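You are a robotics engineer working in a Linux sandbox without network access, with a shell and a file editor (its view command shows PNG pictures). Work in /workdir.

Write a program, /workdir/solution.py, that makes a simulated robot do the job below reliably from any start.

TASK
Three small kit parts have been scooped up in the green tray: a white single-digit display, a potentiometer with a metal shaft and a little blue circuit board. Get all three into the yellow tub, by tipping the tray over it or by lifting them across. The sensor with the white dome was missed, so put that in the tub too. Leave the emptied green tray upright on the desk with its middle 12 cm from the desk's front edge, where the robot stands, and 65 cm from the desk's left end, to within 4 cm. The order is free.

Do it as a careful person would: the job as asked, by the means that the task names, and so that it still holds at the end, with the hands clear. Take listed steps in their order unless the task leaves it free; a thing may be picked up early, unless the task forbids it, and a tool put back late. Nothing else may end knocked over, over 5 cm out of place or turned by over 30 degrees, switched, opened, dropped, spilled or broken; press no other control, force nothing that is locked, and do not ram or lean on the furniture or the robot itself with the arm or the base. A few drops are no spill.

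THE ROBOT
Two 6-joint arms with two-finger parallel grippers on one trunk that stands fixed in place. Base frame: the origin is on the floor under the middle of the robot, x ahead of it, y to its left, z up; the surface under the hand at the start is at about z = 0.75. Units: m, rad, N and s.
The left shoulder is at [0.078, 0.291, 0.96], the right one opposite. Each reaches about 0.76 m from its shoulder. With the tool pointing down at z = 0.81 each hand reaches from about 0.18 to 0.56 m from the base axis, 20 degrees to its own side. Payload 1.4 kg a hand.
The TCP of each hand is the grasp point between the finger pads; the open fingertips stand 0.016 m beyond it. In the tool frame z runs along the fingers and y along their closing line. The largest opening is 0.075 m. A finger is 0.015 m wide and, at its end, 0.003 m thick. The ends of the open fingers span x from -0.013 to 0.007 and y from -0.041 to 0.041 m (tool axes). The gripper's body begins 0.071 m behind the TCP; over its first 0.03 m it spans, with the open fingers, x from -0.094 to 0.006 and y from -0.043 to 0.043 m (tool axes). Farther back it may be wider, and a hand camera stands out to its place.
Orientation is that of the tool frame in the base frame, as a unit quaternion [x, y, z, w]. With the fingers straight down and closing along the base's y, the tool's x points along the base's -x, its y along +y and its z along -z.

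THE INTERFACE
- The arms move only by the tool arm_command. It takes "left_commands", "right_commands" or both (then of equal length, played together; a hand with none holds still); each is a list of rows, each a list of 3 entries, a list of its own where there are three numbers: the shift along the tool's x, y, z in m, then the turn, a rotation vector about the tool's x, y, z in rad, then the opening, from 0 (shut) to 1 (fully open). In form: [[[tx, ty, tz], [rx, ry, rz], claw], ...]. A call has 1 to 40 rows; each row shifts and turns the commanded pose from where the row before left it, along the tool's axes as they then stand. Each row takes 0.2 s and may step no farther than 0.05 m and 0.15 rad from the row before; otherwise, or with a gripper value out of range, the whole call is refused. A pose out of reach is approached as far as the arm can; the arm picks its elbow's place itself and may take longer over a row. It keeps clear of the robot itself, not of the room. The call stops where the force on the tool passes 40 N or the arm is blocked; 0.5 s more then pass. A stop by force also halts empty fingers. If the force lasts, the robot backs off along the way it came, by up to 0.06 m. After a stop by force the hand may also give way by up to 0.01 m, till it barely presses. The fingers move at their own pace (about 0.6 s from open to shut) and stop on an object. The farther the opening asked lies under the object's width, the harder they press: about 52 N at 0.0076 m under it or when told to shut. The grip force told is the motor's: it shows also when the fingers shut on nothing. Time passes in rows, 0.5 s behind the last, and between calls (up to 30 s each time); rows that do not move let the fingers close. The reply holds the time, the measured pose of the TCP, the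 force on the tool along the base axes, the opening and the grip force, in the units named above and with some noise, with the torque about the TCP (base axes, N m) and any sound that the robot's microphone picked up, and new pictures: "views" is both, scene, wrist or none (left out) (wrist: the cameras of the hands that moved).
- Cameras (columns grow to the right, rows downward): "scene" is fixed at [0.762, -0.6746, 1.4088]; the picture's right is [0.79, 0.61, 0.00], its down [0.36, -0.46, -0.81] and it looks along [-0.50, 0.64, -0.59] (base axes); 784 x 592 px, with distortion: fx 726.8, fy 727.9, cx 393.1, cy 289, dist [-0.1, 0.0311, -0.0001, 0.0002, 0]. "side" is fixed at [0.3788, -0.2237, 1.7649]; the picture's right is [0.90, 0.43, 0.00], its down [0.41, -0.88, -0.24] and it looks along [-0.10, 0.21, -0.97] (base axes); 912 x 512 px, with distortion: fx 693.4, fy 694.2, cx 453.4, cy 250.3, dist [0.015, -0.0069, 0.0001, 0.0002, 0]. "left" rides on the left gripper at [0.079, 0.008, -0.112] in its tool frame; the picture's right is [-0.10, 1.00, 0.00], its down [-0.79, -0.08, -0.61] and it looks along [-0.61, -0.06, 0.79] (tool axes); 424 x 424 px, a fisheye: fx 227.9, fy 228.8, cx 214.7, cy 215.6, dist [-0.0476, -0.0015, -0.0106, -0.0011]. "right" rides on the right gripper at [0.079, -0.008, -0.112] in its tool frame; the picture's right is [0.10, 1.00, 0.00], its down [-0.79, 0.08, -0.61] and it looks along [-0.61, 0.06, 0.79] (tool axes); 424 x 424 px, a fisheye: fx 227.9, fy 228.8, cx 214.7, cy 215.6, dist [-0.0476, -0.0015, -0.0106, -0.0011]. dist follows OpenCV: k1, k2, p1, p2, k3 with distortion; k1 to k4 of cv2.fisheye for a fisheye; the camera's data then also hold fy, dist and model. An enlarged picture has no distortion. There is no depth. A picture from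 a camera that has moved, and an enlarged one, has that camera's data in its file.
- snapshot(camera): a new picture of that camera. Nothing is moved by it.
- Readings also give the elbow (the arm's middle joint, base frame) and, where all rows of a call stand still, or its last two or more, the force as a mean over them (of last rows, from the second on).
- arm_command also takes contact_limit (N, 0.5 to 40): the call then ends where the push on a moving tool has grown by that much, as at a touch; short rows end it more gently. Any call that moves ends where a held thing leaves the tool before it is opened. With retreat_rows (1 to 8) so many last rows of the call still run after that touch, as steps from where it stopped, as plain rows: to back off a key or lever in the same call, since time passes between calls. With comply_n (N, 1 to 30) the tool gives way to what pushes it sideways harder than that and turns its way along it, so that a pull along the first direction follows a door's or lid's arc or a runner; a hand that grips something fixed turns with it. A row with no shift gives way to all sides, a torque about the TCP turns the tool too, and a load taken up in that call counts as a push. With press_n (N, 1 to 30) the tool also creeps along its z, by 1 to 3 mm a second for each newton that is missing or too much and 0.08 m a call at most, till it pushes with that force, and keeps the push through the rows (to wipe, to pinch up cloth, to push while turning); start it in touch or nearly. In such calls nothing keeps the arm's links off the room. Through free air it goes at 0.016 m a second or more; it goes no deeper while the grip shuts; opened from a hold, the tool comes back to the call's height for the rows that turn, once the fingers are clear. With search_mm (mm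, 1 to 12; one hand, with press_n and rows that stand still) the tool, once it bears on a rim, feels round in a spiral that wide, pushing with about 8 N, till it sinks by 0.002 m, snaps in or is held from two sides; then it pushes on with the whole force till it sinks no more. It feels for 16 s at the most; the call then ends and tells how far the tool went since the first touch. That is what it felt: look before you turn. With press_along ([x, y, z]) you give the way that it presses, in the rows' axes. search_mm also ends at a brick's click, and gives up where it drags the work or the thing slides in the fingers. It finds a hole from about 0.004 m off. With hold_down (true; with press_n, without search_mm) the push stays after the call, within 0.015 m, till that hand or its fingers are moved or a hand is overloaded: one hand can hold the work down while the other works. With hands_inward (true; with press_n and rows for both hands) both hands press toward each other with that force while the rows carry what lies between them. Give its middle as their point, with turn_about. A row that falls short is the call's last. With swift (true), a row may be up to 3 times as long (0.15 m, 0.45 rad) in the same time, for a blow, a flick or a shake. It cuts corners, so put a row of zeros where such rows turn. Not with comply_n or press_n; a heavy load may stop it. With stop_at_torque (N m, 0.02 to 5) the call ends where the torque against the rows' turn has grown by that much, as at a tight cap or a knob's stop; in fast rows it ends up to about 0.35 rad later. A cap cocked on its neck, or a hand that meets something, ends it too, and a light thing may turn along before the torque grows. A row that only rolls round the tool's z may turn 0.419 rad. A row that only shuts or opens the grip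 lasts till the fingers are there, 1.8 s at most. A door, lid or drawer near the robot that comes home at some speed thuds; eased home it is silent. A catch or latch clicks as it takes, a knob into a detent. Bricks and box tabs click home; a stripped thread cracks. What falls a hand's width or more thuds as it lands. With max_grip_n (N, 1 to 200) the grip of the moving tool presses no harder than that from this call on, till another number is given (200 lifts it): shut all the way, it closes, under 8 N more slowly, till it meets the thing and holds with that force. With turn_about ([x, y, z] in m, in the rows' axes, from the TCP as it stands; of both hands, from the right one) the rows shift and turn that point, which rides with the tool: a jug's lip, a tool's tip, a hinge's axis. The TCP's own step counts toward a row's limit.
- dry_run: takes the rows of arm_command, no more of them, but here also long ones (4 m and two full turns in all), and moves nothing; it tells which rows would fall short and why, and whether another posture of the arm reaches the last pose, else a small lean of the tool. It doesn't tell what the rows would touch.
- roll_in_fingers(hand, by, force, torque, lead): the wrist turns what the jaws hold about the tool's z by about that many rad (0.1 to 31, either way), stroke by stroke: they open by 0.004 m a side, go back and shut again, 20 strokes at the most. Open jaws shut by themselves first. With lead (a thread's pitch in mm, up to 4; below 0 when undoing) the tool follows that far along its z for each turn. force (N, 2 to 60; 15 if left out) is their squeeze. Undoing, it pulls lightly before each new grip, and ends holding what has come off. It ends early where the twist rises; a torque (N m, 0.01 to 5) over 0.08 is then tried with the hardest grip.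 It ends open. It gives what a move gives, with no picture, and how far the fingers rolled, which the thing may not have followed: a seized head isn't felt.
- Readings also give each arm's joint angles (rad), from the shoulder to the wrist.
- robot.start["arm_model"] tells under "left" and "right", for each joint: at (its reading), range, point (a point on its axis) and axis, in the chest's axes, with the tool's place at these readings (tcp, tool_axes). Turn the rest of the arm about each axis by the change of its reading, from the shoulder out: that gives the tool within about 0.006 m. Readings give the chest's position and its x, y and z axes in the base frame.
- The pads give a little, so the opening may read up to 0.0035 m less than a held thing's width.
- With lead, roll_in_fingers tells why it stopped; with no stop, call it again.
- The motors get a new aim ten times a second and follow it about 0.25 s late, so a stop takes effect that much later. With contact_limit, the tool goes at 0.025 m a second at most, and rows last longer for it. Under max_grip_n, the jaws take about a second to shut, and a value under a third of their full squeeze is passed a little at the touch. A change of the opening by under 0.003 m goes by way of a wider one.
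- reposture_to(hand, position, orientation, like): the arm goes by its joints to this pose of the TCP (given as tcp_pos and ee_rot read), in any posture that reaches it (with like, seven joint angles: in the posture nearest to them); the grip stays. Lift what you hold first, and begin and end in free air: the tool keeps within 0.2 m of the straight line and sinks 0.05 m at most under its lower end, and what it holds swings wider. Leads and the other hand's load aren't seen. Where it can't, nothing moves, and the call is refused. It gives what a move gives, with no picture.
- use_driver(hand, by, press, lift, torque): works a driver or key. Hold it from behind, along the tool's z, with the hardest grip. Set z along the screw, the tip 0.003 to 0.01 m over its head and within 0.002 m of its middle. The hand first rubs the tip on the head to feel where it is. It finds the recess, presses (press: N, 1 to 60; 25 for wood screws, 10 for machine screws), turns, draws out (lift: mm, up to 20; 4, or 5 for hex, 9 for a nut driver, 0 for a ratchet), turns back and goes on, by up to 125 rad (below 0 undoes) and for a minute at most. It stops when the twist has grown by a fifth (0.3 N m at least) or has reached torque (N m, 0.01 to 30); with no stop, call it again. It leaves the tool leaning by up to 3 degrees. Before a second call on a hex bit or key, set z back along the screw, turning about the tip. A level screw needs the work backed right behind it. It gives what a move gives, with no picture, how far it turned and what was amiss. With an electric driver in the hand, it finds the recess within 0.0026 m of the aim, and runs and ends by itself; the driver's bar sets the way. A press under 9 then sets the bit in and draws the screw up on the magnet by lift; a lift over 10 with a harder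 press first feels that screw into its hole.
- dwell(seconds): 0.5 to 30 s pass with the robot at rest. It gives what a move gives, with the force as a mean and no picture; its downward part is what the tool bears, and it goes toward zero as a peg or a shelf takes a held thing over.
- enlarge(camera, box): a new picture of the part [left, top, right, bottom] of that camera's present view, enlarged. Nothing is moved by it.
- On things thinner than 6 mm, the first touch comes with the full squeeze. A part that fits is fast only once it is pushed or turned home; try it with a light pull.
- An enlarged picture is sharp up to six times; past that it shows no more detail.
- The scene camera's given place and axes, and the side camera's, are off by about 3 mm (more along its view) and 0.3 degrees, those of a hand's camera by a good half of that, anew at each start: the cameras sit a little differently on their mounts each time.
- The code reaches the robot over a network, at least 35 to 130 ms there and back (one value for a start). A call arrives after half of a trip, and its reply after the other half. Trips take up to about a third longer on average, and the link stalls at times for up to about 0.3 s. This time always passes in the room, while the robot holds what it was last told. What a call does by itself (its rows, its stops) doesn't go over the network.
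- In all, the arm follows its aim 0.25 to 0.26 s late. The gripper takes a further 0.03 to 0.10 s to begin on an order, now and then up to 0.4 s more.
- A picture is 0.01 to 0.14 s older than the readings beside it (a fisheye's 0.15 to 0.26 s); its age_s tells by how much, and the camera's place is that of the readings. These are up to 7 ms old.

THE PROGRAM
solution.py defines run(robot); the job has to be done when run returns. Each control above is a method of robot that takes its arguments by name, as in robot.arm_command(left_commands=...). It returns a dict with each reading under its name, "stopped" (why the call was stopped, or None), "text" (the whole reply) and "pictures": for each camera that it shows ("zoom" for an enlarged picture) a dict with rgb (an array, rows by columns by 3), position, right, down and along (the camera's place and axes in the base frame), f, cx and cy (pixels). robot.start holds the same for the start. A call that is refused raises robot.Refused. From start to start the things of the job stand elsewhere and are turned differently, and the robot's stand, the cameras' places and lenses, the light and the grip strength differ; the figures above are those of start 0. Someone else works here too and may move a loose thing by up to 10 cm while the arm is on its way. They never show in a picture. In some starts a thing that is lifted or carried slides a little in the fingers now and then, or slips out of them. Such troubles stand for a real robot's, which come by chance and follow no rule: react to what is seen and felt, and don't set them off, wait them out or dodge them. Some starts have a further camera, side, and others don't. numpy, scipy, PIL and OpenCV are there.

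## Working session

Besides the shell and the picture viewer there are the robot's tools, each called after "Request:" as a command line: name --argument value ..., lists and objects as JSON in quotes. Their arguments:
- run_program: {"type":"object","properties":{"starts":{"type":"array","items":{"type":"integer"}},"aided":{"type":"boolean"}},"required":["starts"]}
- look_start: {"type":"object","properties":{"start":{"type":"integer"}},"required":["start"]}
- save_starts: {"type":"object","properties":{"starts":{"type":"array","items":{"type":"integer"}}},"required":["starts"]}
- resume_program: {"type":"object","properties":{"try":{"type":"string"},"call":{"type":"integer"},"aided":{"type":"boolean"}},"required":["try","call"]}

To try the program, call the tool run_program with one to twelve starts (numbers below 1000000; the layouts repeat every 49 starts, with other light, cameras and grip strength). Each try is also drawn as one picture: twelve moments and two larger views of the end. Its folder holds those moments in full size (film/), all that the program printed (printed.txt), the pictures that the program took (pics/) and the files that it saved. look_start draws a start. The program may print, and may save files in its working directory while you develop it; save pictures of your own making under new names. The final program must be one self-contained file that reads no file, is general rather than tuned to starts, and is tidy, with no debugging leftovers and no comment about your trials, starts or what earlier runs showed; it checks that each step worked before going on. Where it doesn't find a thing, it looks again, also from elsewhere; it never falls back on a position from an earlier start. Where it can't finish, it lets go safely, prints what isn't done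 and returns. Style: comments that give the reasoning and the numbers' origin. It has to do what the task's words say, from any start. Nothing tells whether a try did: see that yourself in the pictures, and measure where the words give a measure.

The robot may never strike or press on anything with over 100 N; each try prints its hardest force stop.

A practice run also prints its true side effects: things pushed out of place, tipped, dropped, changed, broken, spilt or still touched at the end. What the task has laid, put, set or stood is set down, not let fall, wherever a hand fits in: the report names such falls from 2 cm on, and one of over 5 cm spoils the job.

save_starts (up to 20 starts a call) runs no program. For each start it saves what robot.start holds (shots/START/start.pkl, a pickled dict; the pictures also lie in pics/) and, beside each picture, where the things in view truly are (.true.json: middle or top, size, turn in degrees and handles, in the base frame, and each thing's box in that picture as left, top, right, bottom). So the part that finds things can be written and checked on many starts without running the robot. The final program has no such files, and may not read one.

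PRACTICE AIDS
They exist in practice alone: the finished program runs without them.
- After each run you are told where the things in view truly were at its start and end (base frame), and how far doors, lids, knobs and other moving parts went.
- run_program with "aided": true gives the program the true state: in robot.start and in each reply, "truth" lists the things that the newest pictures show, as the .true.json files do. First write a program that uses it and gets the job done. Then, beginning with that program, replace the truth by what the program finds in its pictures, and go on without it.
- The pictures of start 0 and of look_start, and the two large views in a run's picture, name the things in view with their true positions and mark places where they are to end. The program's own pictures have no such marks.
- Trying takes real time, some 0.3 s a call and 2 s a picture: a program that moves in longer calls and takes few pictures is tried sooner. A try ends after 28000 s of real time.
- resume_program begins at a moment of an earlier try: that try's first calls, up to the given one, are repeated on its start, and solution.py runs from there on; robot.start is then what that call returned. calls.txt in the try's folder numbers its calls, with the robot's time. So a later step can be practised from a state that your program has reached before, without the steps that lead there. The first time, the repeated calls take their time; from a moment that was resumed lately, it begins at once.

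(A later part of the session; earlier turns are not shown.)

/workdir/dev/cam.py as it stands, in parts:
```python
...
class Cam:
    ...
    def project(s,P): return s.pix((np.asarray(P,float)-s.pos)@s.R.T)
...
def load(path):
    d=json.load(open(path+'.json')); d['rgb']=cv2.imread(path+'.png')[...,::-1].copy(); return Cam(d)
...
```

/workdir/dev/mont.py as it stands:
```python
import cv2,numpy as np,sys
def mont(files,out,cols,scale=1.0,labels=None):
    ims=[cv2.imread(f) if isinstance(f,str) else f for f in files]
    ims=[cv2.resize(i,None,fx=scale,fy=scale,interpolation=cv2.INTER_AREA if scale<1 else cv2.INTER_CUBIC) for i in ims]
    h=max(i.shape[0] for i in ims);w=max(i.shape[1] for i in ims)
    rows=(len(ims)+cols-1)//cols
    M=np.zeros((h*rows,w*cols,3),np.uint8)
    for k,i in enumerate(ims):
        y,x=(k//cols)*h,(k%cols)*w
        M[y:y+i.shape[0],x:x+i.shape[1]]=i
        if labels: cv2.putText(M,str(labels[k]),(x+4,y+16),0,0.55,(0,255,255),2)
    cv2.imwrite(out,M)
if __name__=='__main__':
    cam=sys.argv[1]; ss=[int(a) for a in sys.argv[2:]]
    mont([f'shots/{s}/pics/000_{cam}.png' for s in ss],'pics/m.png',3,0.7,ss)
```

Request:
run_program --starts '[0,7]' --aided true

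```text
start 0: the program ran to its end; ended at 35 s after 35 calls; force stops 0; side effects: none; picture: runs/005_start0/film.png
truly, at the start (base frame, m): motion sensor middle [0.619, -0.107, 0.764], turned -34.0 degrees; spent cell tub top [0.281, -0.13, 0.752], turned 21.0 degrees; motor driver board middle [0.437, 0.1, 0.76], turned -90.0 degrees; single-digit display middle [0.375, 0.097, 0.759], turned -90.0 degrees; potentiometer middle [0.406, 0.105, 0.762], turned -90.0 degrees; parts tray middle [0.392, 0.11, 0.763], turned 0.0 degrees; desk middle [0.65, -0.2, 0.375], turned -90.0 degrees; remote right key middle [0.515, -0.37, 0.759], slid to -0.0 (shut 0.0, open 0.0); remote three key middle [0.511, -0.352, 0.759], slid to -0.0 (shut 0.0, open 0.0); remote six key middle [0.509, -0.342, 0.759], slid to -0.0 (shut 0.0, open 0.0); remote nine key middle [0.506, -0.332, 0.759], slid to -0.0 (shut 0.0, open 0.0); remote hash key middle [0.504, -0.322, 0.759], slid to -0.0 (shut 0.0, open 0.0); remote up key middle [0.529, -0.378, 0.759], slid to -0.0 (shut 0.0, open 0.0); remote ok key middle [0.526, -0.368, 0.759], slid to -0.0 (shut 0.0, open 0.0); remote down key middle [0.524, -0.359, 0.759], slid to -0.0 (shut 0.0, open 0.0); remote two key middle [0.521, -0.349, 0.759], slid to -0.0 (shut 0.0, open 0.0)
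truly, at the end (base frame, m): motion sensor middle [0.619, -0.107, 0.764], turned -34.0 degrees; spent cell tub top [0.281, -0.13, 0.752], turned 21.0 degrees; motor driver board middle [0.437, 0.1, 0.76], turned -90.0 degrees; single-digit display middle [0.375, 0.097, 0.759], turned -90.0 degrees; potentiometer middle [0.406, 0.105, 0.762], turned -90.0 degrees; parts tray middle [0.392, 0.11, 0.763], turned 0.0 degrees; desk middle [0.65, -0.2, 0.375], turned -90.0 degrees; potentiometer shaft middle [0.418, 0.1, 0.762], turned to 0.0 degrees (shut 0.0, open 300.0); jumper wire middle [0.534, -0.029, 0.755], turned 0.0 degrees; jumper wire middle [0.538, -0.026, 0.755], turned 0.0 degrees; kit box lid middle [0.592, 0.164, 0.772], turned to 186.0 degrees (shut 0.0, open 186.0); clear kit box middle [0.572, 0.001, 0.77], turned -7.0 degrees; rainbow ribbon cable middle [0.567, -0.017, 0.766], turned 0.0 degrees; zip bag of resistors middle [0.599, 0.021, 0.756], turned 0.0 degrees; sealed controller board pack middle [0.536, -0.109, 0.76], turned 0.0 degrees; spent cell tub middle [0.281, -0.13, 0.775], turned 21.0 degrees
truly, parts that move: remote right key slides from 0 (shut) to 0 (open) mm: -0 at the start, -0 to -0 on the way, -0 at the end; remote three key slides from 0 (shut) to 0 (open) mm: -0 at the start, -0 to -0 on the way, -0 at the end; remote six key slides from 0 (shut) to 0 (open) mm: -0 at the start, -0 to -0 on the way, -0 at the end; remote nine key slides from 0 (shut) to 0 (open) mm: -0 at the start, -0 to -0 on the way, -0 at the end; remote hash key slides from 0 (shut) to 0 (open) mm: -0 at the start, -0 to -0 on the way, -0 at the end; remote up key slides from 0 (shut) to 0 (open) mm: -0 at the start, -0 to -0 on the way, -0 at the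 end; remote ok key slides from 0 (shut) to 0 (open) mm: -0 at the start, -0 to -0 on the way, -0 at the end; remote down key slides from 0 (shut) to 0 (open) mm: -0 at the start, -0 to -0 on the way, -0 at the end
 0.963] err [-0.3  1.2  1.9] rot [-0.11 -0.34  0.  ] F [-5.4, 3.2, -2.2] w 0.075 q [0.466, 0.597, 0.0, 1.107, 1.433, 1.571, 0.466] 
left t=5.6 cmd [0.392 0.11  0.883] err [ 2.7 -1.4  6.3] rot [-0.34 -0.69  0.11] F [0.0, 0.3, 0.9] w 0.075 q [0.468, 0.62, 0.0, 1.372, 1.138, 1.571, 0.469] 
left t=7.0 cmd [0.392 0.11  0.823] err [ 2.6 -1.9  5.6] rot [-0.34 -0.69  0.11] F [0.6, -0.4, 1.9] w 0.075 q [0.469, 0.686, 0.0, 1.51, 0.932, 1.571, 0.471] 
left t=8.5 cmd [0.332 0.11  0.863] err [ 3.9 -0.6 -2.5] rot [0.   0.   0.23] F [3.3, -1.7, 0.1] w 0.075 q [0.538, 0.466, 0.0, 1.731, 0.944, 1.571, 0.539] 
left t=10.1 cmd [0.392 0.17  0.863] err [-1.3 -2.1  2.3] rot [ 0.   -0.34  0.34] F [-4.4, 0.6, -0.4] w 0.075 q [0.339, 0.545, 0.0, 1.588, 1.004, 1.573, 0.347] 
left t=11.8 cmd [0.392 0.05  0.863] err [ 1.8 -0.9  3.8] rot [-0.23 -0.34 -0.11] F [-5.7, 3.3, -1.3] w 0.075 q [0.586, 0.768, 0.0, 1.213, 1.155, 1.571, 0.585] 
left t=13.2 cmd [0.392 0.11  0.863] err [ 3.  -1.5 -4.8] rot [0.23 0.46 0.46] F [5.9, -2.3, -0.5] w 0.075 q [0.468, 0.672, 0.0, 1.415, 1.065, 1.571, 0.476] 
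left t=15.5 cmd [0.392 0.11  0.863] err [-1.1 -1.8 -3.9] rot [ 0.45  0.77 -0.74] F [3.9, -2.1, -0.5] w 0.075 q [0.424, 0.581, 0.0, 1.559, 1.018, 1.573, 1.108] 
left t=18.9 cmd [0.392 0.11  0.863] err [0.1 0.3 1.9] rot [-0.19 -0.18  0.85] F [-1.3, 1.5, 1.3] w 0.075 q [0.536, 0.656, 0.0, 1.41, 1.072, 1.571, -0.147] 
left t=21.2 cmd [0.392 0.11  0.863] err [-0.4  2.  -4.9] rot [0.58 0.86 0.55] F [4.7, -3.1, -0.1] w 0.075 q [0.597, 0.628, 0.0, 1.489, 1.045, 1.569, -0.789] 
left t=24.6 cmd [0.392 0.11  0.863] err [-1.  -1.1 -3.5] rot [ 0.11  0.34 -0.57] F [3.0, -2.9, 0.0] w 0.075 q [0.471, 0.653, 0.0, 1.44, 1.056, 1.569, 0.463] 
left t=26.9 cmd [0.392 0.11  0.863] err [ 0.6  1.9 -2.5] rot [0.46 0.42 0.66] F [2.4, -0.5, 0.0] w 0.075 q [0.517, 0.302, 0.0, 1.981, 0.435, 1.576, 0.003] 
left t=28.6 cmd [0.392 0.11  0.883] err [ 0.8  0.9 -2.2] rot [0.1  0.49 0.39] F [2.9, -1.4, 0.5] w 0.075 q [0.517, 0.061, 0.0, 2.34, -0.038, 1.569, 0.002] 
left t=31.0 cmd [0.392 0.11  0.863] err [-0.3  0.9  2.1] rot [-0.31 -0.27  0.09] F [-2.9, 3.0, 0.7] w 0.075 q [0.517, 0.653, 0.0, 1.415, 1.066, 1.569, -0.005] 
left t=33.1 cmd [0.392 0.11  0.863] err [-0.2  0.   1.8] rot [ 0.15 -0.41 -0.6 ] F [-5.6, 1.8, -0.3] w 0.075 q [0.431, 0.895, 0.0, 1.068, 1.412, 1.47, 0.407] 
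left t=34.7 cmd [0.392 0.11  0.863] err [ 0.   1.4 -4.4] rot [ 0.    0.57 -0.11] F [4.9, -1.0, -0.9] w 0.075 q [0.463, 0.654, 0.0, 1.443, 1.052, 1.566, 0.463]

start 7: the program ran to its end; ended at 36 s after 35 calls; force stops 0; side effects: none; picture: runs/005_start7/film.png
truly, at the start (base frame, m): motion sensor middle [0.719, -0.107, 0.764], turned -34.0 degrees; spent cell tub top [0.389, -0.068, 0.752], turned 174.0 degrees; motor driver board middle [0.537, 0.1, 0.76], turned -90.0 degrees; single-digit display middle [0.475, 0.097, 0.759], turned -90.0 degrees; potentiometer middle [0.506, 0.105, 0.762], turned -90.0 degrees; parts tray middle [0.492, 0.11, 0.763], turned 0.0 degrees; desk middle [0.75, -0.2, 0.375], turned -90.0 degrees; spent cell tub middle [0.389, -0.068, 0.775], turned 174.0 degrees; potentiometer shaft middle [0.518, 0.1, 0.762], turned to 0.0 degrees (shut 0.0, open 300.0); remote three key middle [0.611, -0.352, 0.759], slid to -0.0 (shut 0.0, open 0.0); remote six key middle [0.609, -0.342, 0.759], slid to -0.0 (shut 0.0, open 0.0); remote right key middle [0.615, -0.37, 0.759], slid to -0.0 (shut 0.0, open 0.0); remote nine key middle [0.606, -0.332, 0.759], slid to -0.0 (shut 0.0, open 0.0); remote hash key middle [0.604, -0.322, 0.759], slid to -0.0 (shut 0.0, open 0.0); remote down key middle [0.624, -0.359, 0.759], slid to -0.0 (shut 0.0, open 0.0); remote two key middle [0.621, -0.349, 0.759], slid to -0.0 (shut 0.0, open 0.0)
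truly, at the end (base frame, m): motion sensor middle [0.719, -0.107, 0.764], turned -34.0 degrees; spent cell tub top [0.389, -0.068, 0.752], turned 174.0 degrees; motor driver board middle [0.537, 0.1, 0.76], turned -90.0 degrees; single-digit display middle [0.475, 0.097, 0.759], turned -90.0 degrees; potentiometer middle [0.506, 0.105, 0.762], turned -90.0 degrees; parts tray middle [0.492, 0.11, 0.763], turned 0.0 degrees; desk middle [0.75, -0.2, 0.375], turned -90.0 degrees; potentiometer shaft middle [0.518, 0.1, 0.762], turned to 0.0 degrees (shut 0.0, open 300.0); spent cell tub middle [0.389, -0.068, 0.775], turned 174.0 degrees; jumper wire middle [0.634, -0.029, 0.755], turned 0.0 degrees; jumper wire middle [0.638, -0.026, 0.755], turned 0.0 degrees; kit box lid middle [0.692, 0.164, 0.772], turned to 186.0 degrees (shut 0.0, open 186.0); clear kit box middle [0.672, 0.001, 0.77], turned -7.0 degrees; rainbow ribbon cable middle [0.667, -0.017, 0.766], turned 0.0 degrees; zip bag of resistors middle [0.699, 0.021, 0.756], turned 0.0 degrees; sealed controller board pack middle [0.636, -0.109, 0.76], turned 0.0 degrees
truly, parts that move: potentiometer shaft turns from 0 (shut) to 300 (open) degrees: 0 at the start, 0 to 0 on the way, 0 at the end; remote three key slides from 0 (shut) to 0 (open) mm: -0 at the start, -0 to -0 on the way, -0 at the end; remote six key slides from 0 (shut) to 0 (open) mm: -0 at the start, -0 to -0 on the way, -0 at the end; remote right key slides from 0 (shut) to 0 (open) mm: -0 at the start, -0 to -0 on the way, -0 at the end; remote nine key slides from 0 (shut) to 0 (open) mm: -0 at the start, -0 to -0 on the way, -0 at the end; remote hash key slides from 0 (shut) to 0 (open) mm: -0 at the start, -0 to -0 on the way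, -0 at the end; remote down key slides from 0 (shut) to 0 (open) mm: -0 at the start, -0 to -0 on the way, -0 at the end; remote two key slides from 0 (shut) to 0 (open) mm: -0 at the start, -0 to -0 on the way, -0 at the end
5] w 0.0749 q [0.428, 0.689, 0.0, 0.909, 1.536, 1.578, 0.433] 
left t=5.6 cmd [0.492 0.11  0.883] err [-74.    9.7  16. ] rot [ 0.   -1.15  0.23] F [-0.4, -1.0, 1.9] w 0.0749 q [0.424, 0.677, 0.0, 1.236, 1.211, 1.578, 0.428] 
left t=7.2 cmd [0.492 0.11  0.823] err [-73.8  10.2  13.4] rot [ 0.11 -0.92  0.23] F [-0.6, 0.6, 1.9] w 0.0749 q [0.422, 0.738, 0.0, 1.389, 1.002, 1.578, 0.428] 
left t=8.7 cmd [0.432 0.11  0.863] err [-71.2  13.1   7.7] rot [ 0.34 -0.23  0.  ] F [3.3, -1.1, 0.5] w 0.0749 q [0.476, 0.506, 0.0, 1.627, 1.007, 1.578, 0.476] 
left t=10.5 cmd [0.492 0.17  0.863] err [-75.3  12.8  11.3] rot [ 0.34 -0.46  0.34] F [-4.0, 1.2, -0.5] w 0.0749 q [0.288, 0.611, 0.0, 1.447, 1.079, 1.58, 0.295] 
left t=12.2 cmd [0.492 0.05  0.863] err [-76.4  14.1  13. ] rot [ 0.   -0.57 -0.11] F [-3.5, 2.2, -1.1] w 0.0749 q [0.536, 0.808, 0.0, 1.105, 1.22, 1.576, 0.534] 
left t=13.8 cmd [0.492 0.11  0.863] err [-76.2  13.9   6.6] rot [0.57 0.23 0.46] F [5.1, -3.8, 0.2] w 0.0749 q [0.417, 0.707, 0.0, 1.307, 1.134, 1.578, 0.424] 
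left t=16.1 cmd [0.492 0.11  0.863] err [-75.6  11.3   5.5] rot [ 0.35  0.37 -0.38] F [8.3, -3.0, 0.4] w 0.0749 q [0.37, 0.635, 0.0, 1.431, 1.084, 1.574, 1.061] 
left t=19.7 cmd [0.492 0.11  0.863] err [-73.9  13.4  10.9] rot [ 0.1  -0.4   0.59] F [-1.8, 2.7, -0.2] w 0.0749 q [0.483, 0.712, 0.0, 1.279, 1.145, 1.576, -0.204] 
left t=22.0 cmd [0.492 0.11  0.863] err [-74.5  14.    5.3] rot [0.29 0.35 0.39] F [4.8, -3.1, 0.0] w 0.0749 q [0.541, 0.667, 0.0, 1.382, 1.101, 1.573, -0.848] 
left t=25.6 cmd [0.492 0.11  0.863] err [-75.1  11.5   5.8] rot [ 0.34  0.23 -0.34] F [2.4, -1.7, 0.1] w 0.0749 q [0.421, 0.714, 0.0, 1.299, 1.134, 1.574, 0.417] 
left t=27.9 cmd [0.492 0.11  0.863] err [-73.7  13.5   5.8] rot [0.29 0.33 0.72] F [3.8, -1.7, -0.6] w 0.0749 q [0.454, 0.346, 0.0, 1.885, 0.483, 1.548, -0.052] 
left t=29.7 cmd [0.492 0.11  0.883] err [-74.6  12.1   6.8] rot [0.18 0.27 0.04] F [3.7, -1.8, -0.4] w 0.0749 q [0.447, 0.099, 0.0, 2.257, 0.005, 1.518, -0.054] 
left t=32.2 cmd [0.492 0.11  0.863] err [-75.6  14.4  11.1] rot [-0.15 -0.55  0.09] F [-4.4, 2.5, -0.9] w 0.0749 q [0.464, 0.705, 0.0, 1.29, 1.138, 1.573, -0.056] 
left t=34.4 cmd [0.492 0.11  0.863] err [-75.1  12.5  11.8] rot [ 0.07 -0.86 -0.36] F [0.0, -0.2, 0.4] w 0.0749 q [0.386, 0.983, 0.0, 0.864, 1.525, 1.484, 0.368] 
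left t=36.1 cmd [0.492 0.11  0.863] err [-74.1  11.8   5.8] rot [-0.23  0.34 -0.11] F [4.2, -2.0, -0.4] w 0.0749 q [0.415, 0.714, 0.0, 1.3, 1.131, 1.566, 0.414]
```

```bash
cd /workdir; ls runs/005_start0; head -5 runs/005_start0/printed.txt; python3 -c "
import sys; sys.path.insert(0,'dev')
from mont import mont; import glob
fs=sorted(glob.glob('runs/005_start0/pics/*zoom*.png'))
mont(fs,'pics/m.png',4,1)"
```

```text
calls.txt
film
film.png
log.pkl
pics
printed.txt
solution.py
left t=0.8 cmd [0.2911 0.1644 0.9913] err [0.1 0.1 0. ] rot [-0.   -0.    0.11] F [1.4, -0.5, 0.5] w 0.075 q [0.461, 0.131, 0.0, 1.641, 1.37, 1.576, 0.457] 
left t=1.6 cmd [0.2911 0.1644 0.9913] err [0.1 0.1 0. ] rot [-0.   -0.    0.11] F [-0.3, 0.8, -0.4] w 0.075 q [0.461, 0.131, 0.0, 1.641, 1.37, 1.576, 0.457] 
left t=2.4 cmd [0.2911 0.1644 0.9913] err [0.1 0.1 0. ] rot [-0.   -0.    0.11] F [0.4, -0.1, 0.8] w 0.075 q [0.461, 0.131, 0.0, 1.641, 1.37, 1.576, 0.457] 
left t=3.9 cmd [0.392 0.11  0.963] err [-0.3  1.2  1.9] rot [-0.11 -0.34  0.  ] F [-5.4, 3.2, -2.2] w 0.075 q [0.466, 0.597, 0.0, 1.107, 1.433, 1.571, 0.466] 
left t=5.6 cmd [0.392 0.11  0.883] err [ 2.7 -1.4  6.3] rot [-0.34 -0.69  0.11] F [0.0, 0.3, 0.9] w 0.075 q [0.468, 0.62, 0.0, 1.372, 1.138, 1.571, 0.469] 
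```

View /workdir/pics/m.png

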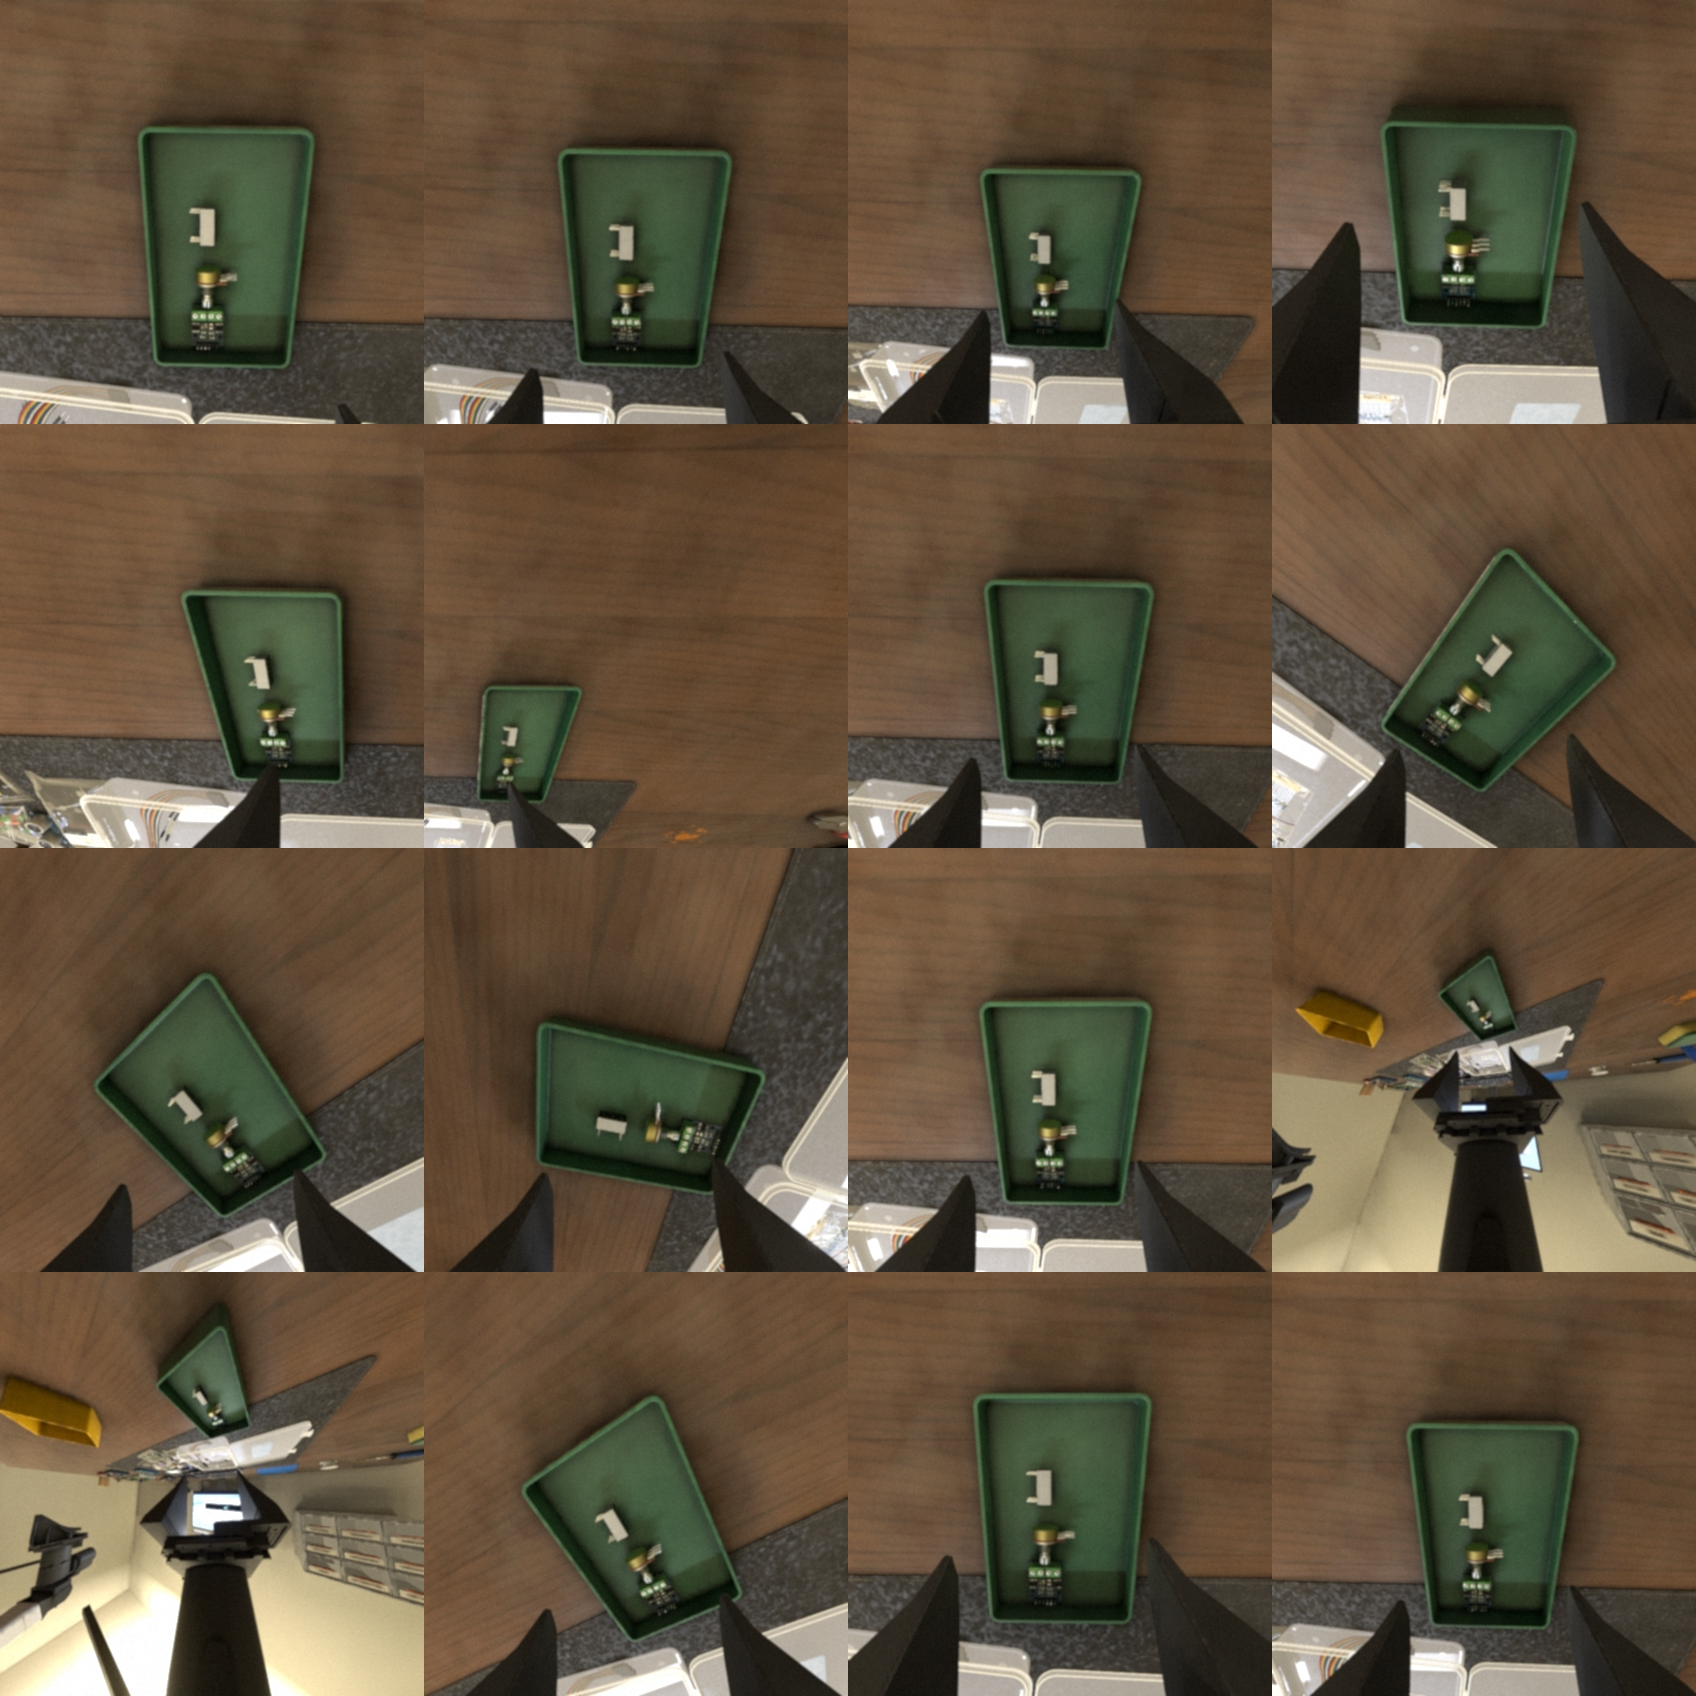

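```bash
cd /workdir; cat > dev/t2.py <<'E'
import sys,pickle; sys.path.insert(0,'dev')
from cam import *
from mont import mont
from scipy.optimize import least_squares
np.set_printoptions(suppress=True,linewidth=200,precision=2)
def outline(L,W,r,n=8):
    P=[]
    for k,(sx,sy) in enumerate([(1,1),(-1,1),(-1,-1),(1,-1)]):
        a=np.linspace(0,np.pi/2,n)+k*np.pi/2
        P.append(np.c_[sx*(L/2-r)+r*np.cos(a),sy*(W/2-r)+r*np.sin(a)])
    return np.vstack(P)
o=outline(.13,.09,.007)
M=np.vstack([np.c_[o,np.full(len(o),z)] for z in(-.012,.012)])
ang=np.linspace(0,2*np.pi,180,endpoint=False); D=np.c_[np.cos(ang),np.sin(ang)]
def hull(c):
    im=cv2.resize(c.rgb,None,fx=3,fy=3,interpolation=cv2.INTER_CUBIC).astype(np.float32)
    im=cv2.GaussianBlur(im,(0,0),2)
    g=(im[...,1]-np.maximum(im[...,0],im[...,2]))/(im.sum(-1)+30)
    m=(g>0.03).astype(np.uint8); m=cv2.morphologyEx(m,cv2.MORPH_OPEN,np.ones((3,3)))
    n,l,st,_=cv2.connectedComponentsWithStats(m); k=1+np.argmax(st[1:,4])
    h=cv2.convexHull(np.argwhere(l==k)[:,::-1].astype(np.int32))[:,0]
    return (h+.5)/3-.5
for run in sys.argv[1:]:
  L=pickle.load(open(run+'/log.pkl','rb')); ims=[]
  T={t['name']:t for t in L['start']['truth']}; tr=np.array(T['parts tray']['centre'])+[0.0004,0,0]
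  Rt=Rot.from_euler('zy',[T['parts tray']['yaw'],0],degrees=True).as_matrix()@Rot.from_euler('y',-1.1,degrees=True).as_matrix()
  P=M@Rt.T+tr
  for e in L['log']:
    c=Cam(e['z']['pictures']['zoom']); h=hull(c); s=(h@D.T).max(0)
    tcp=np.array(e['r']['left_tcp_pos']); Rr=Rot.from_quat(e['r']['left_ee_rot']).as_matrix()
    def pr(x):
        Q=(P-tcp-x[3:])@Rot.from_rotvec(x[:3]).as_matrix()+tcp
        return c.project(Q)
    f=least_squares(lambda x:(pr(x)@D.T).max(0)-s,np.zeros(6),loss='soft_l1',f_scale=.4,x_scale=[.05]*3+[.01]*3)
    x=f.x; print(np.array(e['r']['left_joint angles']),'rot',np.degrees(x[:3]),'tool',np.degrees(Rr.T@x[:3]),'dp',x[3:]*1000,'rms',np.sqrt(np.mean(f.fun**2)).round(2))
    im=c.rgb[...,::-1].copy(); cv2.polylines(im,[(cv2.convexHull(pr(x).astype(np.float32))*16).astype(np.int32)],True,(0,0,255),1,cv2.LINE_AA,4); ims.append(im)
  mont(ims,'pics/m.png',4); print()
E
python3 dev/t2.py runs/005_start7 runs/005_start0
```

```text
[0.43 0.69 0.   0.91 1.54 1.58 0.43] rot [  2.31 -15.8   -4.51] tool [ -2.18 -15.84   4.46] dp [-39.48  -5.94 -26.7 ] rms 1.33
[0.42 0.68 0.   1.24 1.21 1.58 0.43] rot [  2.16 -13.63  -4.44] tool [ -2.02 -13.64   4.49] dp [-22.25  -6.65 -17.53] rms 1.76
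[0.42 0.74 0.   1.39 1.   1.58 0.43] rot [ 1.62 -6.61 -4.7 ] tool [-1.51 -6.63  4.71] dp [-5.42 -6.89  0.26] rms 0.88
[0.48 0.51 0.   1.63 1.01 1.58 0.48] rot [ 1.94 -5.7  -4.82] tool [-1.92 -5.73  4.79] dp [-2.68 -5.61  1.77] rms 0.68
[0.29 0.61 0.   1.45 1.08 1.58 0.29] rot [-4.09 -6.95 -6.92] tool [ 4.18 -6.96  6.85] dp [-1.87 11.93 -6.3 ] rms 4.17
[0.54 0.81 0.   1.1  1.22 1.58 0.53] rot [ 8.61 -6.09 -2.25] tool [-8.6  -6.08  2.34] dp [ -3.75 -26.04  -1.86] rms 4.59
[0.42 0.71 0.   1.31 1.13 1.58 0.42] rot [  2.82 -10.69  -4.91] tool [ -2.76 -10.76   4.8 ] dp [-14.48  -7.32 -10.24] rms 1.88
[0.37 0.64 0.   1.43 1.08 1.57 1.06] rot [ 1.62 -7.19 -4.39] tool [ 3.33 -6.61  4.33] dp [-10.72  -6.01  -2.48] rms 1.74
[ 0.48  0.71  0.    1.28  1.15  1.58 -0.2 ] rot [  1.61 -12.62  -4.34] tool [-9.24 -8.75  4.33] dp [-16.2   -5.8  -11.04] rms 2.42
[ 0.54  0.67  0.    1.38  1.1   1.57 -0.85] rot [ 0.99 -6.56 -5.33] tool [-6.66 -0.18  5.29] dp [-2.78 -6.84  5.13] rms 1.21
[0.42 0.71 0.   1.3  1.13 1.57 0.42] rot [  1.68 -11.2   -4.54] tool [ -1.76 -11.22   4.46] dp [-15.58  -6.36 -11.06] rms 1.82
[ 0.45  0.35  0.    1.89  0.48  1.55 -0.05] rot [ 2.54 -5.7  -3.16] tool [-3.23 -3.73  4.95] dp [-2.63 -3.67  9.91] rms 1.27
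[ 0.45  0.1   0.    2.26  0.01  1.52 -0.05] rot [ 3.02 -6.14 -1.36] tool [-3.08 -3.81  4.96] dp [-7.46 -4.25 14.15] rms 0.68
[ 0.46  0.7   0.    1.29  1.14  1.57 -0.06] rot [  2.09 -13.62  -4.32] tool [ -8.56 -10.77   4.38] dp [-17.31  -6.36 -15.05] rms 2.63
[0.39 0.98 0.   0.86 1.52 1.48 0.37] rot [  1.63 -15.25  -5.45] tool [ -3.   -15.25   4.84] dp [-18.61  -6.46 -27.24] rms 1.96
[0.41 0.71 0.   1.3  1.13 1.57 0.41] rot [  2.08 -10.31  -4.56] tool [ -2.12 -10.29   4.59] dp [-12.79  -5.13  -9.22] rms 1.88

[0.47 0.6  0.   1.11 1.43 1.57 0.47] rot [-1.55 -0.04  6.13] tool [ 1.52 -0.05 -6.14] dp [ 2.68 -0.71 -5.23] rms 0.39
[0.47 0.62 0.   1.37 1.14 1.57 0.47] rot [-1.97 -0.36  6.09] tool [ 1.9  -0.39 -6.11] dp [ 0.43  0.64 -4.97] rms 0.54
[0.47 0.69 0.   1.51 0.93 1.57 0.47] rot [-2.04 -0.77  6.12] tool [ 1.96 -0.8  -6.14] dp [-0.71  1.07 -4.03] rms 0.83
[0.54 0.47 0.   1.73 0.94 1.57 0.54] rot [-2.44 -9.54  6.14] tool [ 2.48 -9.53 -6.14] dp [-14.82  -0.05 -21.75] rms 1.9
[0.34 0.55 0.   1.59 1.   1.57 0.35] rot [-3.43  0.28  5.48] tool [ 3.4  0.3 -5.5] dp [ 0.91  3.46 -5.05] rms 0.92
[0.59 0.77 0.   1.21 1.16 1.57 0.58] rot [-1.15  0.9   6.65] tool [ 1.12  0.88 -6.66] dp [ 2.54 -1.52 -4.52] rms 0.48
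[0.47 0.67 0.   1.42 1.06 1.57 0.48] rot [-1.63 -0.57  5.93] tool [ 1.68 -0.54 -5.92] dp [-0.94 -1.1  -4.8 ] rms 0.47
[0.42 0.58 0.   1.56 1.02 1.57 1.11] rot [-1.47 -0.1   6.24] tool [ 1.24  0.95 -6.22] dp [ 1.76 -0.67 -3.82] rms 0.33
[ 0.54  0.66  0.    1.41  1.07  1.57 -0.15] rot [-2.45  0.18  5.64] tool [ 1.99 -1.41 -5.65] dp [-1.56  2.14 -5.48] rms 0.37
[ 0.6   0.63  0.    1.49  1.04  1.57 -0.79] rot [-2.49 -0.12  6.  ] tool [ 0.41 -2.54 -5.96] dp [-3.84  3.92 -6.26] rms 1.05
[0.47 0.65 0.   1.44 1.06 1.57 0.46] rot [-2.09 -0.38  5.83] tool [ 2.12 -0.39 -5.82] dp [-1.14 -0.61 -4.71] rms 0.81
[0.52 0.3  0.   1.98 0.43 1.58 0.  ] rot [-6.17 -3.39  5.1 ] tool [ 1.27 -5.96 -6.2 ] dp [-12.21   6.45  -1.81] rms 0.65
[ 0.52  0.06  0.    2.34 -0.04  1.57  0.  ] rot [-4.05 -0.34  3.44] tool [-0.01 -2.3  -4.8 ] dp [-8.57 -0.18  3.24] rms 1.3
[ 0.52  0.65  0.    1.42  1.07  1.57 -0.01] rot [-2.35 -0.47  6.12] tool [ 1.76 -1.59 -6.13] dp [-2.54  1.53 -5.4 ] rms 0.47
[0.43 0.9  0.   1.07 1.41 1.47 0.41] rot [-0.53 -1.23  6.  ] tool [ 2.02 -1.21 -5.68] dp [-0.81 -1.1  -7.16] rms 0.25
[0.46 0.65 0.   1.44 1.05 1.57 0.46] rot [-2.18 -0.51  6.12] tool [ 2.24 -0.51 -6.1 ] dp [-0.2   0.9  -4.98] rms 0.74
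```

```bash
cd /workdir; cat > dev/t3.py <<'E'
import sys,pickle; sys.path.insert(0,'dev')
from cam import *
from mont import mont
from scipy.optimize import least_squares
from scipy.ndimage import map_coordinates, gaussian_filter
np.set_printoptions(suppress=True,linewidth=200,precision=2)
def rim(L,W,r=0.008,step=.003):
    P=[];N=[]
    for n,a,b in [((1,0),L,W),((-1,0),L,W),((0,1),W,L),((0,-1),W,L)]:
        n=np.array(n);t=np.array([-n[1],n[0]]); s=np.arange(-b/2+r,b/2-r+1e-6,step)
        P.append(n*a/2+s[:,None]*t);N.append(np.tile(n,(len(s),1)))
    return np.vstack(P),np.vstack(N)
def fit(c,pr0,x,Pm,Nm,F,w=0.002):
    for rng in [.012,.008,.004,.002,.0012]:
        o=np.linspace(-rng,rng,81)
        def S(d): 
            uv=pr0(x,Pm[:,None]+Nm[:,None]*(o+d)[None,:,None]); return map_coordinates(F,[uv[...,1],uv[...,0]],order=1)
        e=.0004
        sc=np.minimum(S(-e)-S(e),S(-w+e)-S(-w-e))+.3*(S(-e)-S(e)+S(-w+e)-S(-w-e))
        k=sc.argmax(1); good=(sc.max(1)>2)&(k>0)&(k<80)
        uv=pr0(x,Pm+Nm*o[k][:,None]); T=np.cross(Nm,[0,0,1]); t=pr0(x,Pm+T*.001)-pr0(x,Pm); n=t[:,::-1]*[1,-1]; n/=np.linalg.norm(n,axis=1)[:,None]
        f=least_squares(lambda x:((pr0(x,Pm)-uv)*n).sum(1)[good],x,loss='cauchy',f_scale=max(.3,rng*200),x_scale=[.05]*3+[.01]*3); x=f.x
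    return x,np.median(abs(f.fun)),good.mean()
if __name__=='__main__':
 out=[]
 for run in sys.argv[1:]:
  L=pickle.load(open(run+'/log.pkl','rb')); ims=[]
  T={t['name']:t for t in L['start']['truth']}; tr=np.array(T['parts tray']['centre'])+[0.0004,0,0]
  Rt=Rot.from_euler('z',T['parts tray']['yaw'],degrees=True).as_matrix()@Rot.from_euler('y',-1.1,degrees=True).as_matrix()
  P,N=rim(.13,.09); P=np.c_[P,np.full(len(P),.012)]@Rt.T+tr; N=np.c_[N,0*N[:,0]]@Rt.T
  for side in ['left','right']:
   x=np.zeros(6); Rl=None
   for i,e in enumerate(L['log']):
    if side not in e['r']['pictures']: continue
    c=Cam(e['z']['pictures']['zoom']); im=c.rgb.astype(float); F=gaussian_filter(im[...,1]-.7*im[...,0]-.0*im[...,2],.7)
    tcp=np.array(e['r'][side+'_tcp_pos']); Rr=Rot.from_quat(e['r'][side+'_ee_rot']).as_matrix()
    def pr(x,P): return c.project((P-tcp-x[3:])@Rot.from_rotvec(x[:3]).as_matrix()+tcp)
    best=None
    inits=[np.r_[Rr@Rl,x[3:]]] if Rl is not None else []
    inits+=[np.r_[np.radians([a,b,d]),0,0,0] for a in(-3,3) for b in(-4,0,4) for d in(-4,4)] if Rl is None else []
    for x0 in inits:
        r=fit(c,pr,x0,P,N,F)
        if best is None or r[1]/r[2]**3<best[1]/best[2]**3: best=r
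    x=best[0]; Rl=Rr.T@x[:3]
    print(side[0],np.array(e['r'][side+'_joint angles']),'rot',np.degrees(x[:3]),'tool',np.degrees(Rr.T@x[:3]),'dp',x[3:]*1000,'tool',Rr.T@x[3:]*1000,'med %.2f %.2f'%best[1:])
    out.append((run,side,e['r'][side+'_joint angles'],tcp,Rr,x,best[1:],e['r'][side+'_contact_force'],L['start']['arm_model'][side]))
    im=c.rgb[...,::-1].copy()
    for u,v in pr(x,P): cv2.circle(im,(int(u*16),int(v*16)),8,(0,0,255),-1,cv2.LINE_AA,4)
    ims.append(im)
  mont(ims,'pics/m.png',4); print()
 pickle.dump(out,open('dev/cal.pkl','wb'))
E
python3 dev/t3.py runs/005_start7 runs/005_start0
```

```text
l [0.43 0.69 0.   0.91 1.54 1.58 0.43] rot [ 2.08 -5.33 -4.78] tool [-2.01 -5.37  4.78] dp [-3.49 -6.33  2.69] tool [ 3.51 -6.3  -2.74] med 0.13 1.00
l [0.42 0.68 0.   1.24 1.21 1.58 0.43] rot [ 2.31 -5.29 -4.72] tool [-2.2  -5.3   4.77] dp [-2.57 -7.47  2.99] tool [ 2.54 -7.46 -3.04] med 0.11 1.00
l [0.42 0.74 0.   1.39 1.   1.58 0.43] rot [ 2.25 -5.29 -4.7 ] tool [-2.15 -5.31  4.72] dp [-2.16 -7.78  2.79] tool [ 2.14 -7.77 -2.84] med 0.11 1.00
l [0.48 0.51 0.   1.63 1.01 1.58 0.48] rot [ 1.94 -5.54 -4.56] tool [-1.92 -5.57  4.54] dp [-1.04 -5.99  2.08] tool [ 1.03 -5.98 -2.12] med 0.15 0.99
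l [0.29 0.61 0.   1.45 1.08 1.58 0.29] rot [ 2.68 -4.95 -4.67] tool [-2.62 -4.99  4.67] dp [-1.44 -4.45  2.6 ] tool [ 1.44 -4.43 -2.63] med 0.11 0.84
l [0.54 0.81 0.   1.1  1.22 1.58 0.53] rot [ 1.72 -5.64 -4.63] tool [-1.69 -5.63  4.64] dp [-2.75 -8.34  2.08] tool [ 2.71 -8.34 -2.1 ] med 0.10 0.88
l [0.42 0.71 0.   1.31 1.13 1.58 0.42] rot [ 2.27 -5.24 -4.74] tool [-2.25 -5.3   4.67] dp [-2.09 -6.88  2.03] tool [ 2.15 -6.84 -2.09] med 0.13 0.99
l [0.37 0.64 0.   1.43 1.08 1.57 1.06] rot [ 2.79 -4.77 -4.83] tool [ 0.89 -5.5   4.78] dp [-4.05 -7.61  2.63] tool [ 7.97 -3.25 -2.65] med 0.09 0.89
l [ 0.48  0.71  0.    1.28  1.15  1.58 -0.2 ] rot [ 0.21  2.53 -5.41] tool [1.46 2.06 5.41] dp [ 9.81 -1.88 30.73] tool [ -8.9    4.96 -30.66] med 0.13 0.62
l [ 0.54  0.67  0.    1.38  1.1   1.57 -0.85] rot [ 1.47 -5.3  -4.63] tool [-5.51  0.51  4.59] dp [ 1.4  -9.64  7.11] tool [-9.69 -0.4  -7.17] med 0.10 0.96
l [0.42 0.71 0.   1.3  1.13 1.57 0.42] rot [ 2.31 -5.26 -4.83] tool [-2.36 -5.28  4.79] dp [-2.59 -7.75  2.19] tool [ 2.55 -7.75 -2.23] med 0.11 1.00
l [ 0.45  0.35  0.    1.89  0.48  1.55 -0.05] rot [ 2.9  -5.74 -2.4 ] tool [-3.86 -3.59  4.4 ] dp [-1.44 -5.63  9.16] tool [-5.18 -5.6  -7.72] med 0.11 0.98
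l [ 0.45  0.1   0.    2.26  0.01  1.52 -0.05] rot [ 3.02 -5.86 -0.69] tool [-3.46 -3.57  4.39] dp [-4.64 -5.6  12.92] tool [ -8.22  -7.16 -10.05] med 0.11 0.92
l [ 0.46  0.7   0.    1.29  1.14  1.57 -0.06] rot [ 1.96 -5.4  -4.52] tool [-4.35 -3.72  4.55] dp [-0.17 -6.78  3.69] tool [-3.27 -5.95 -3.67] med 0.09 0.91
l [0.39 0.98 0.   0.86 1.52 1.48 0.37] rot [ 1.48 -5.39 -5.8 ] tool [-2.88 -5.39  5.24] dp [-2.12 -6.4  -2.36] tool [ 1.45 -6.41  2.79] med 0.12 0.97
l [0.41 0.71 0.   1.3  1.13 1.57 0.41] rot [ 2.15 -5.2  -4.62] tool [-2.19 -5.18  4.63] dp [-1.62 -5.68  2.14] tool [ 1.62 -5.69 -2.1 ] med 0.11 0.99

l [0.47 0.6  0.   1.11 1.43 1.57 0.47] rot [-1.46 -0.77  6.19] tool [ 1.42 -0.78 -6.2 ] dp [-0.29 -1.   -2.43] tool [ 0.3  -1.    2.43] med 0.16 1.00
l [0.47 0.62 0.   1.37 1.14 1.57 0.47] rot [-1.29 -0.7   6.21] tool [ 1.22 -0.73 -6.22] dp [-0.76 -0.58 -2.44] tool [ 0.8  -0.56  2.44] med 0.16 1.00
l [0.47 0.69 0.   1.51 0.93 1.57 0.47] rot [-0.77 -0.71  6.28] tool [ 0.7  -0.75 -6.28] dp [-1.14 -0.04 -2.6 ] tool [ 1.17 -0.02  2.59] med 0.20 0.97
l [0.54 0.47 0.   1.73 0.94 1.57 0.54] rot [-1.37 -0.9   6.28] tool [ 1.37 -0.9  -6.28] dp [-1.65 -0.81 -2.92] tool [ 1.65 -0.8   2.92] med 0.11 1.00
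l [0.34 0.55 0.   1.59 1.   1.57 0.35] rot [-1.49 -0.96  5.99] tool [ 1.46 -0.96 -6.  ] dp [-1.38 -0.75 -2.17] tool [ 1.39 -0.74  2.16] med 0.12 0.96
l [0.59 0.77 0.   1.21 1.16 1.57 0.58] rot [-1.05 -0.85  6.28] tool [ 1.01 -0.88 -6.28] dp [-1.09 -0.66 -3.8 ] tool [ 1.11 -0.65  3.8 ] med 0.18 0.91
l [0.47 0.67 0.   1.42 1.06 1.57 0.48] rot [-1.27 -0.86  6.14] tool [ 1.32 -0.82 -6.14] dp [-1.88 -1.45 -2.96] tool [ 1.87 -1.45  2.97] med 0.15 1.00
l [0.42 0.58 0.   1.56 1.02 1.57 1.11] rot [-1.02 -1.38  5.95] tool [ 1.69 -0.34 -5.94] dp [-0.74 -1.52 -2.21] tool [ 1.52 -0.74  2.21] med 0.12 1.00
l [ 0.54  0.66  0.    1.41  1.07  1.57 -0.15] rot [-1.74 -0.7   6.25] tool [ 0.88 -1.64 -6.25] dp [-3.37  1.   -3.87] tool [ 3.27 -1.35  3.86] med 0.11 0.98
l [ 0.6   0.63  0.    1.49  1.04  1.57 -0.79] rot [-1.67 -0.22  6.07] tool [ 0.16 -1.76 -6.05] dp [-4.02  3.12 -3.99] tool [ 3.76 -3.33  4.08] med 0.12 0.95
l [0.47 0.65 0.   1.44 1.06 1.57 0.46] rot [-1.01 -0.82  5.99] tool [ 1.04 -0.81 -5.99] dp [-2.25 -2.16 -3.11] tool [ 2.21 -2.19  3.12] med 0.08 1.00
l [0.52 0.3  0.   1.98 0.43 1.58 0.  ] rot [  1.45 -41.78   4.98] tool [-21.91 -35.7    4.34] dp [ 59.87 -11.07 -70.99] tool [-23.11  19.45  88.51] med 0.71 0.27
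l [ 0.52  0.06  0.    2.34 -0.04  1.57  0.  ] rot [ 14.85 -31.8   10.47] tool [-27.71 -20.34  12.65] dp [ 47.19 -16.02 -55.07] tool [ 3.7   9.53 73.56] med 2.15 0.17
l [ 0.52  0.65  0.    1.42  1.07  1.57 -0.01] rot [ 25.87 -30.24  -1.57] tool [-37.49 -13.31   1.85] dp [ 54.56 -20.82 -62.22] tool [-57.25   9.29  62.59] med 0.10 0.16
l [0.43 0.9  0.   1.07 1.41 1.47 0.41] rot [ 12.44 -80.53 -29.01] tool [-20.11 -80.48  24.51] dp [ -3.95  -0.94 -82.7 ] tool [-17.02  -1.2   81.02] med 0.02 0.06
l [0.46 0.65 0.   1.44 1.05 1.57 0.46] rot [  -3.52  -55.32 -110.78] tool [  2.3  -55.32 110.81] dp [ -67.09 -146.69 -120.59] tool [  65.59 -146.83  121.25] med 1.11 0.07
```

```bash
cd /workdir; cat > dev/t4.py <<'E'
import sys,pickle; sys.path.insert(0,'dev')
from cam import *
from scipy.optimize import least_squares
np.set_printoptions(suppress=True,linewidth=200,precision=2)
D=pickle.load(open('dev/cal.pkl','rb'))
def fk(m,q):
    p=np.array(m['tcp']);R=np.array(m['tool_axes']).T
    for i in range(6,-1,-1):
        if i==2: continue
        r=Rot.from_rotvec(np.array(m['axis'][i])*(q[i]-m['at'][i])).as_matrix(); o=np.array(m['point'][i]); p=o+r@(p-o); R=r@R
    return p+[0,0,.96],R
for key in sorted({d[:2] for d in D}):
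    E=[d for d in D if d[:2]==key and d[6][1]>.8 and d[6][0]<.3]; m=E[0][8]
    print(key,'fk err',np.array([1000*(fk(m,d[2])[0]-d[3]) for d in E]).std(0),np.abs(np.array([1000*(fk(m,d[2])[0]-d[3]) for d in E])).max(0))
    for name,use in [('joints',[0,1,2,3,4,5]),('joints+tool',list(range(9))),('joints+base',[0,1,2,3,4,5,9,10,11]),('all',list(range(12)))]:
        def res(y):
            z=np.zeros(12); z[use]=y; o=[]
            for d in E:
                q=np.array(d[2]); p0,R0=fk(m,q); p1,R1=fk(m,q+np.r_[z[:2],0,z[2:6]])
                o.append(np.r_[np.degrees(Rot.from_matrix(R1@R0.T).as_rotvec()-d[5][:3])*3,1000*(p1-p0+R1@z[6:9]+z[9:]-d[5][3:])])
            return np.r_[np.ravel(o),y*3]
        f=least_squares(res,np.zeros(len(use))); r=f.fun[:-len(use)].reshape(-1,6)
        print(name,np.degrees(f.x[:6]),f.x[6:]*1000,'rms deg',np.sqrt((r[:,:3]**2).mean(0))/3,'mm',np.sqrt((r[:,3:]**2).mean(0)))
E
python3 dev/t4.py
```

```text
('runs/005_start0', 'left') fk err [0.17 0.17 0.21] [0.64 0.33 0.65]
joints [-0.65 -1.73  3.38 -2.95 -0.72  5.47] [] rms deg [0.3  0.22 0.13] mm [1.14 0.87 0.84]
joints+tool [-0.54 -1.45  2.38 -2.24 -0.71  5.61] [1.65 1.9  2.32] rms deg [0.3  0.22 0.13] mm [0.69 0.56 0.78]
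joints+base [-0.93 -0.59  1.31 -2.04 -0.72  5.2 ] [-5.91  0.78 -0.99] rms deg [0.29 0.22 0.13] mm [0.97 0.94 0.59]
all [-0.42  0.03  0.69 -2.07 -0.71  5.74] [ 2.06  2.12 31.25 -4.91  3.97 32.04] rms deg [0.3  0.22 0.13] mm [0.38 0.69 0.49]
('runs/005_start7', 'left') fk err [0.24 0.28 0.35] [0.36 0.64 1.04]
joints [ 2.99 -3.32  4.15 -4.59  4.3  -1.92] [] rms deg [0.32 0.21 0.19] mm [1.66 1.13 2.06]
joints+tool [ 3.11 -3.45  3.56 -3.98  4.32 -1.78] [1.17 1.05 3.46] rms deg [0.35 0.19 0.19] mm [0.86 0.92 2.15]
joints+base [ 1.47 -1.04  0.74 -3.68  4.13 -3.37] [-14.68  -5.21   1.01] rms deg [0.12 0.14 0.12] mm [0.53 0.86 0.46]
all [ 1.41 -0.23 -0.26 -3.49  4.12 -3.43] [  1.6   -0.19  -3.08 -15.82  -4.34  -0.36] rms deg [0.12 0.15 0.12] mm [0.46 0.62 0.33]
```

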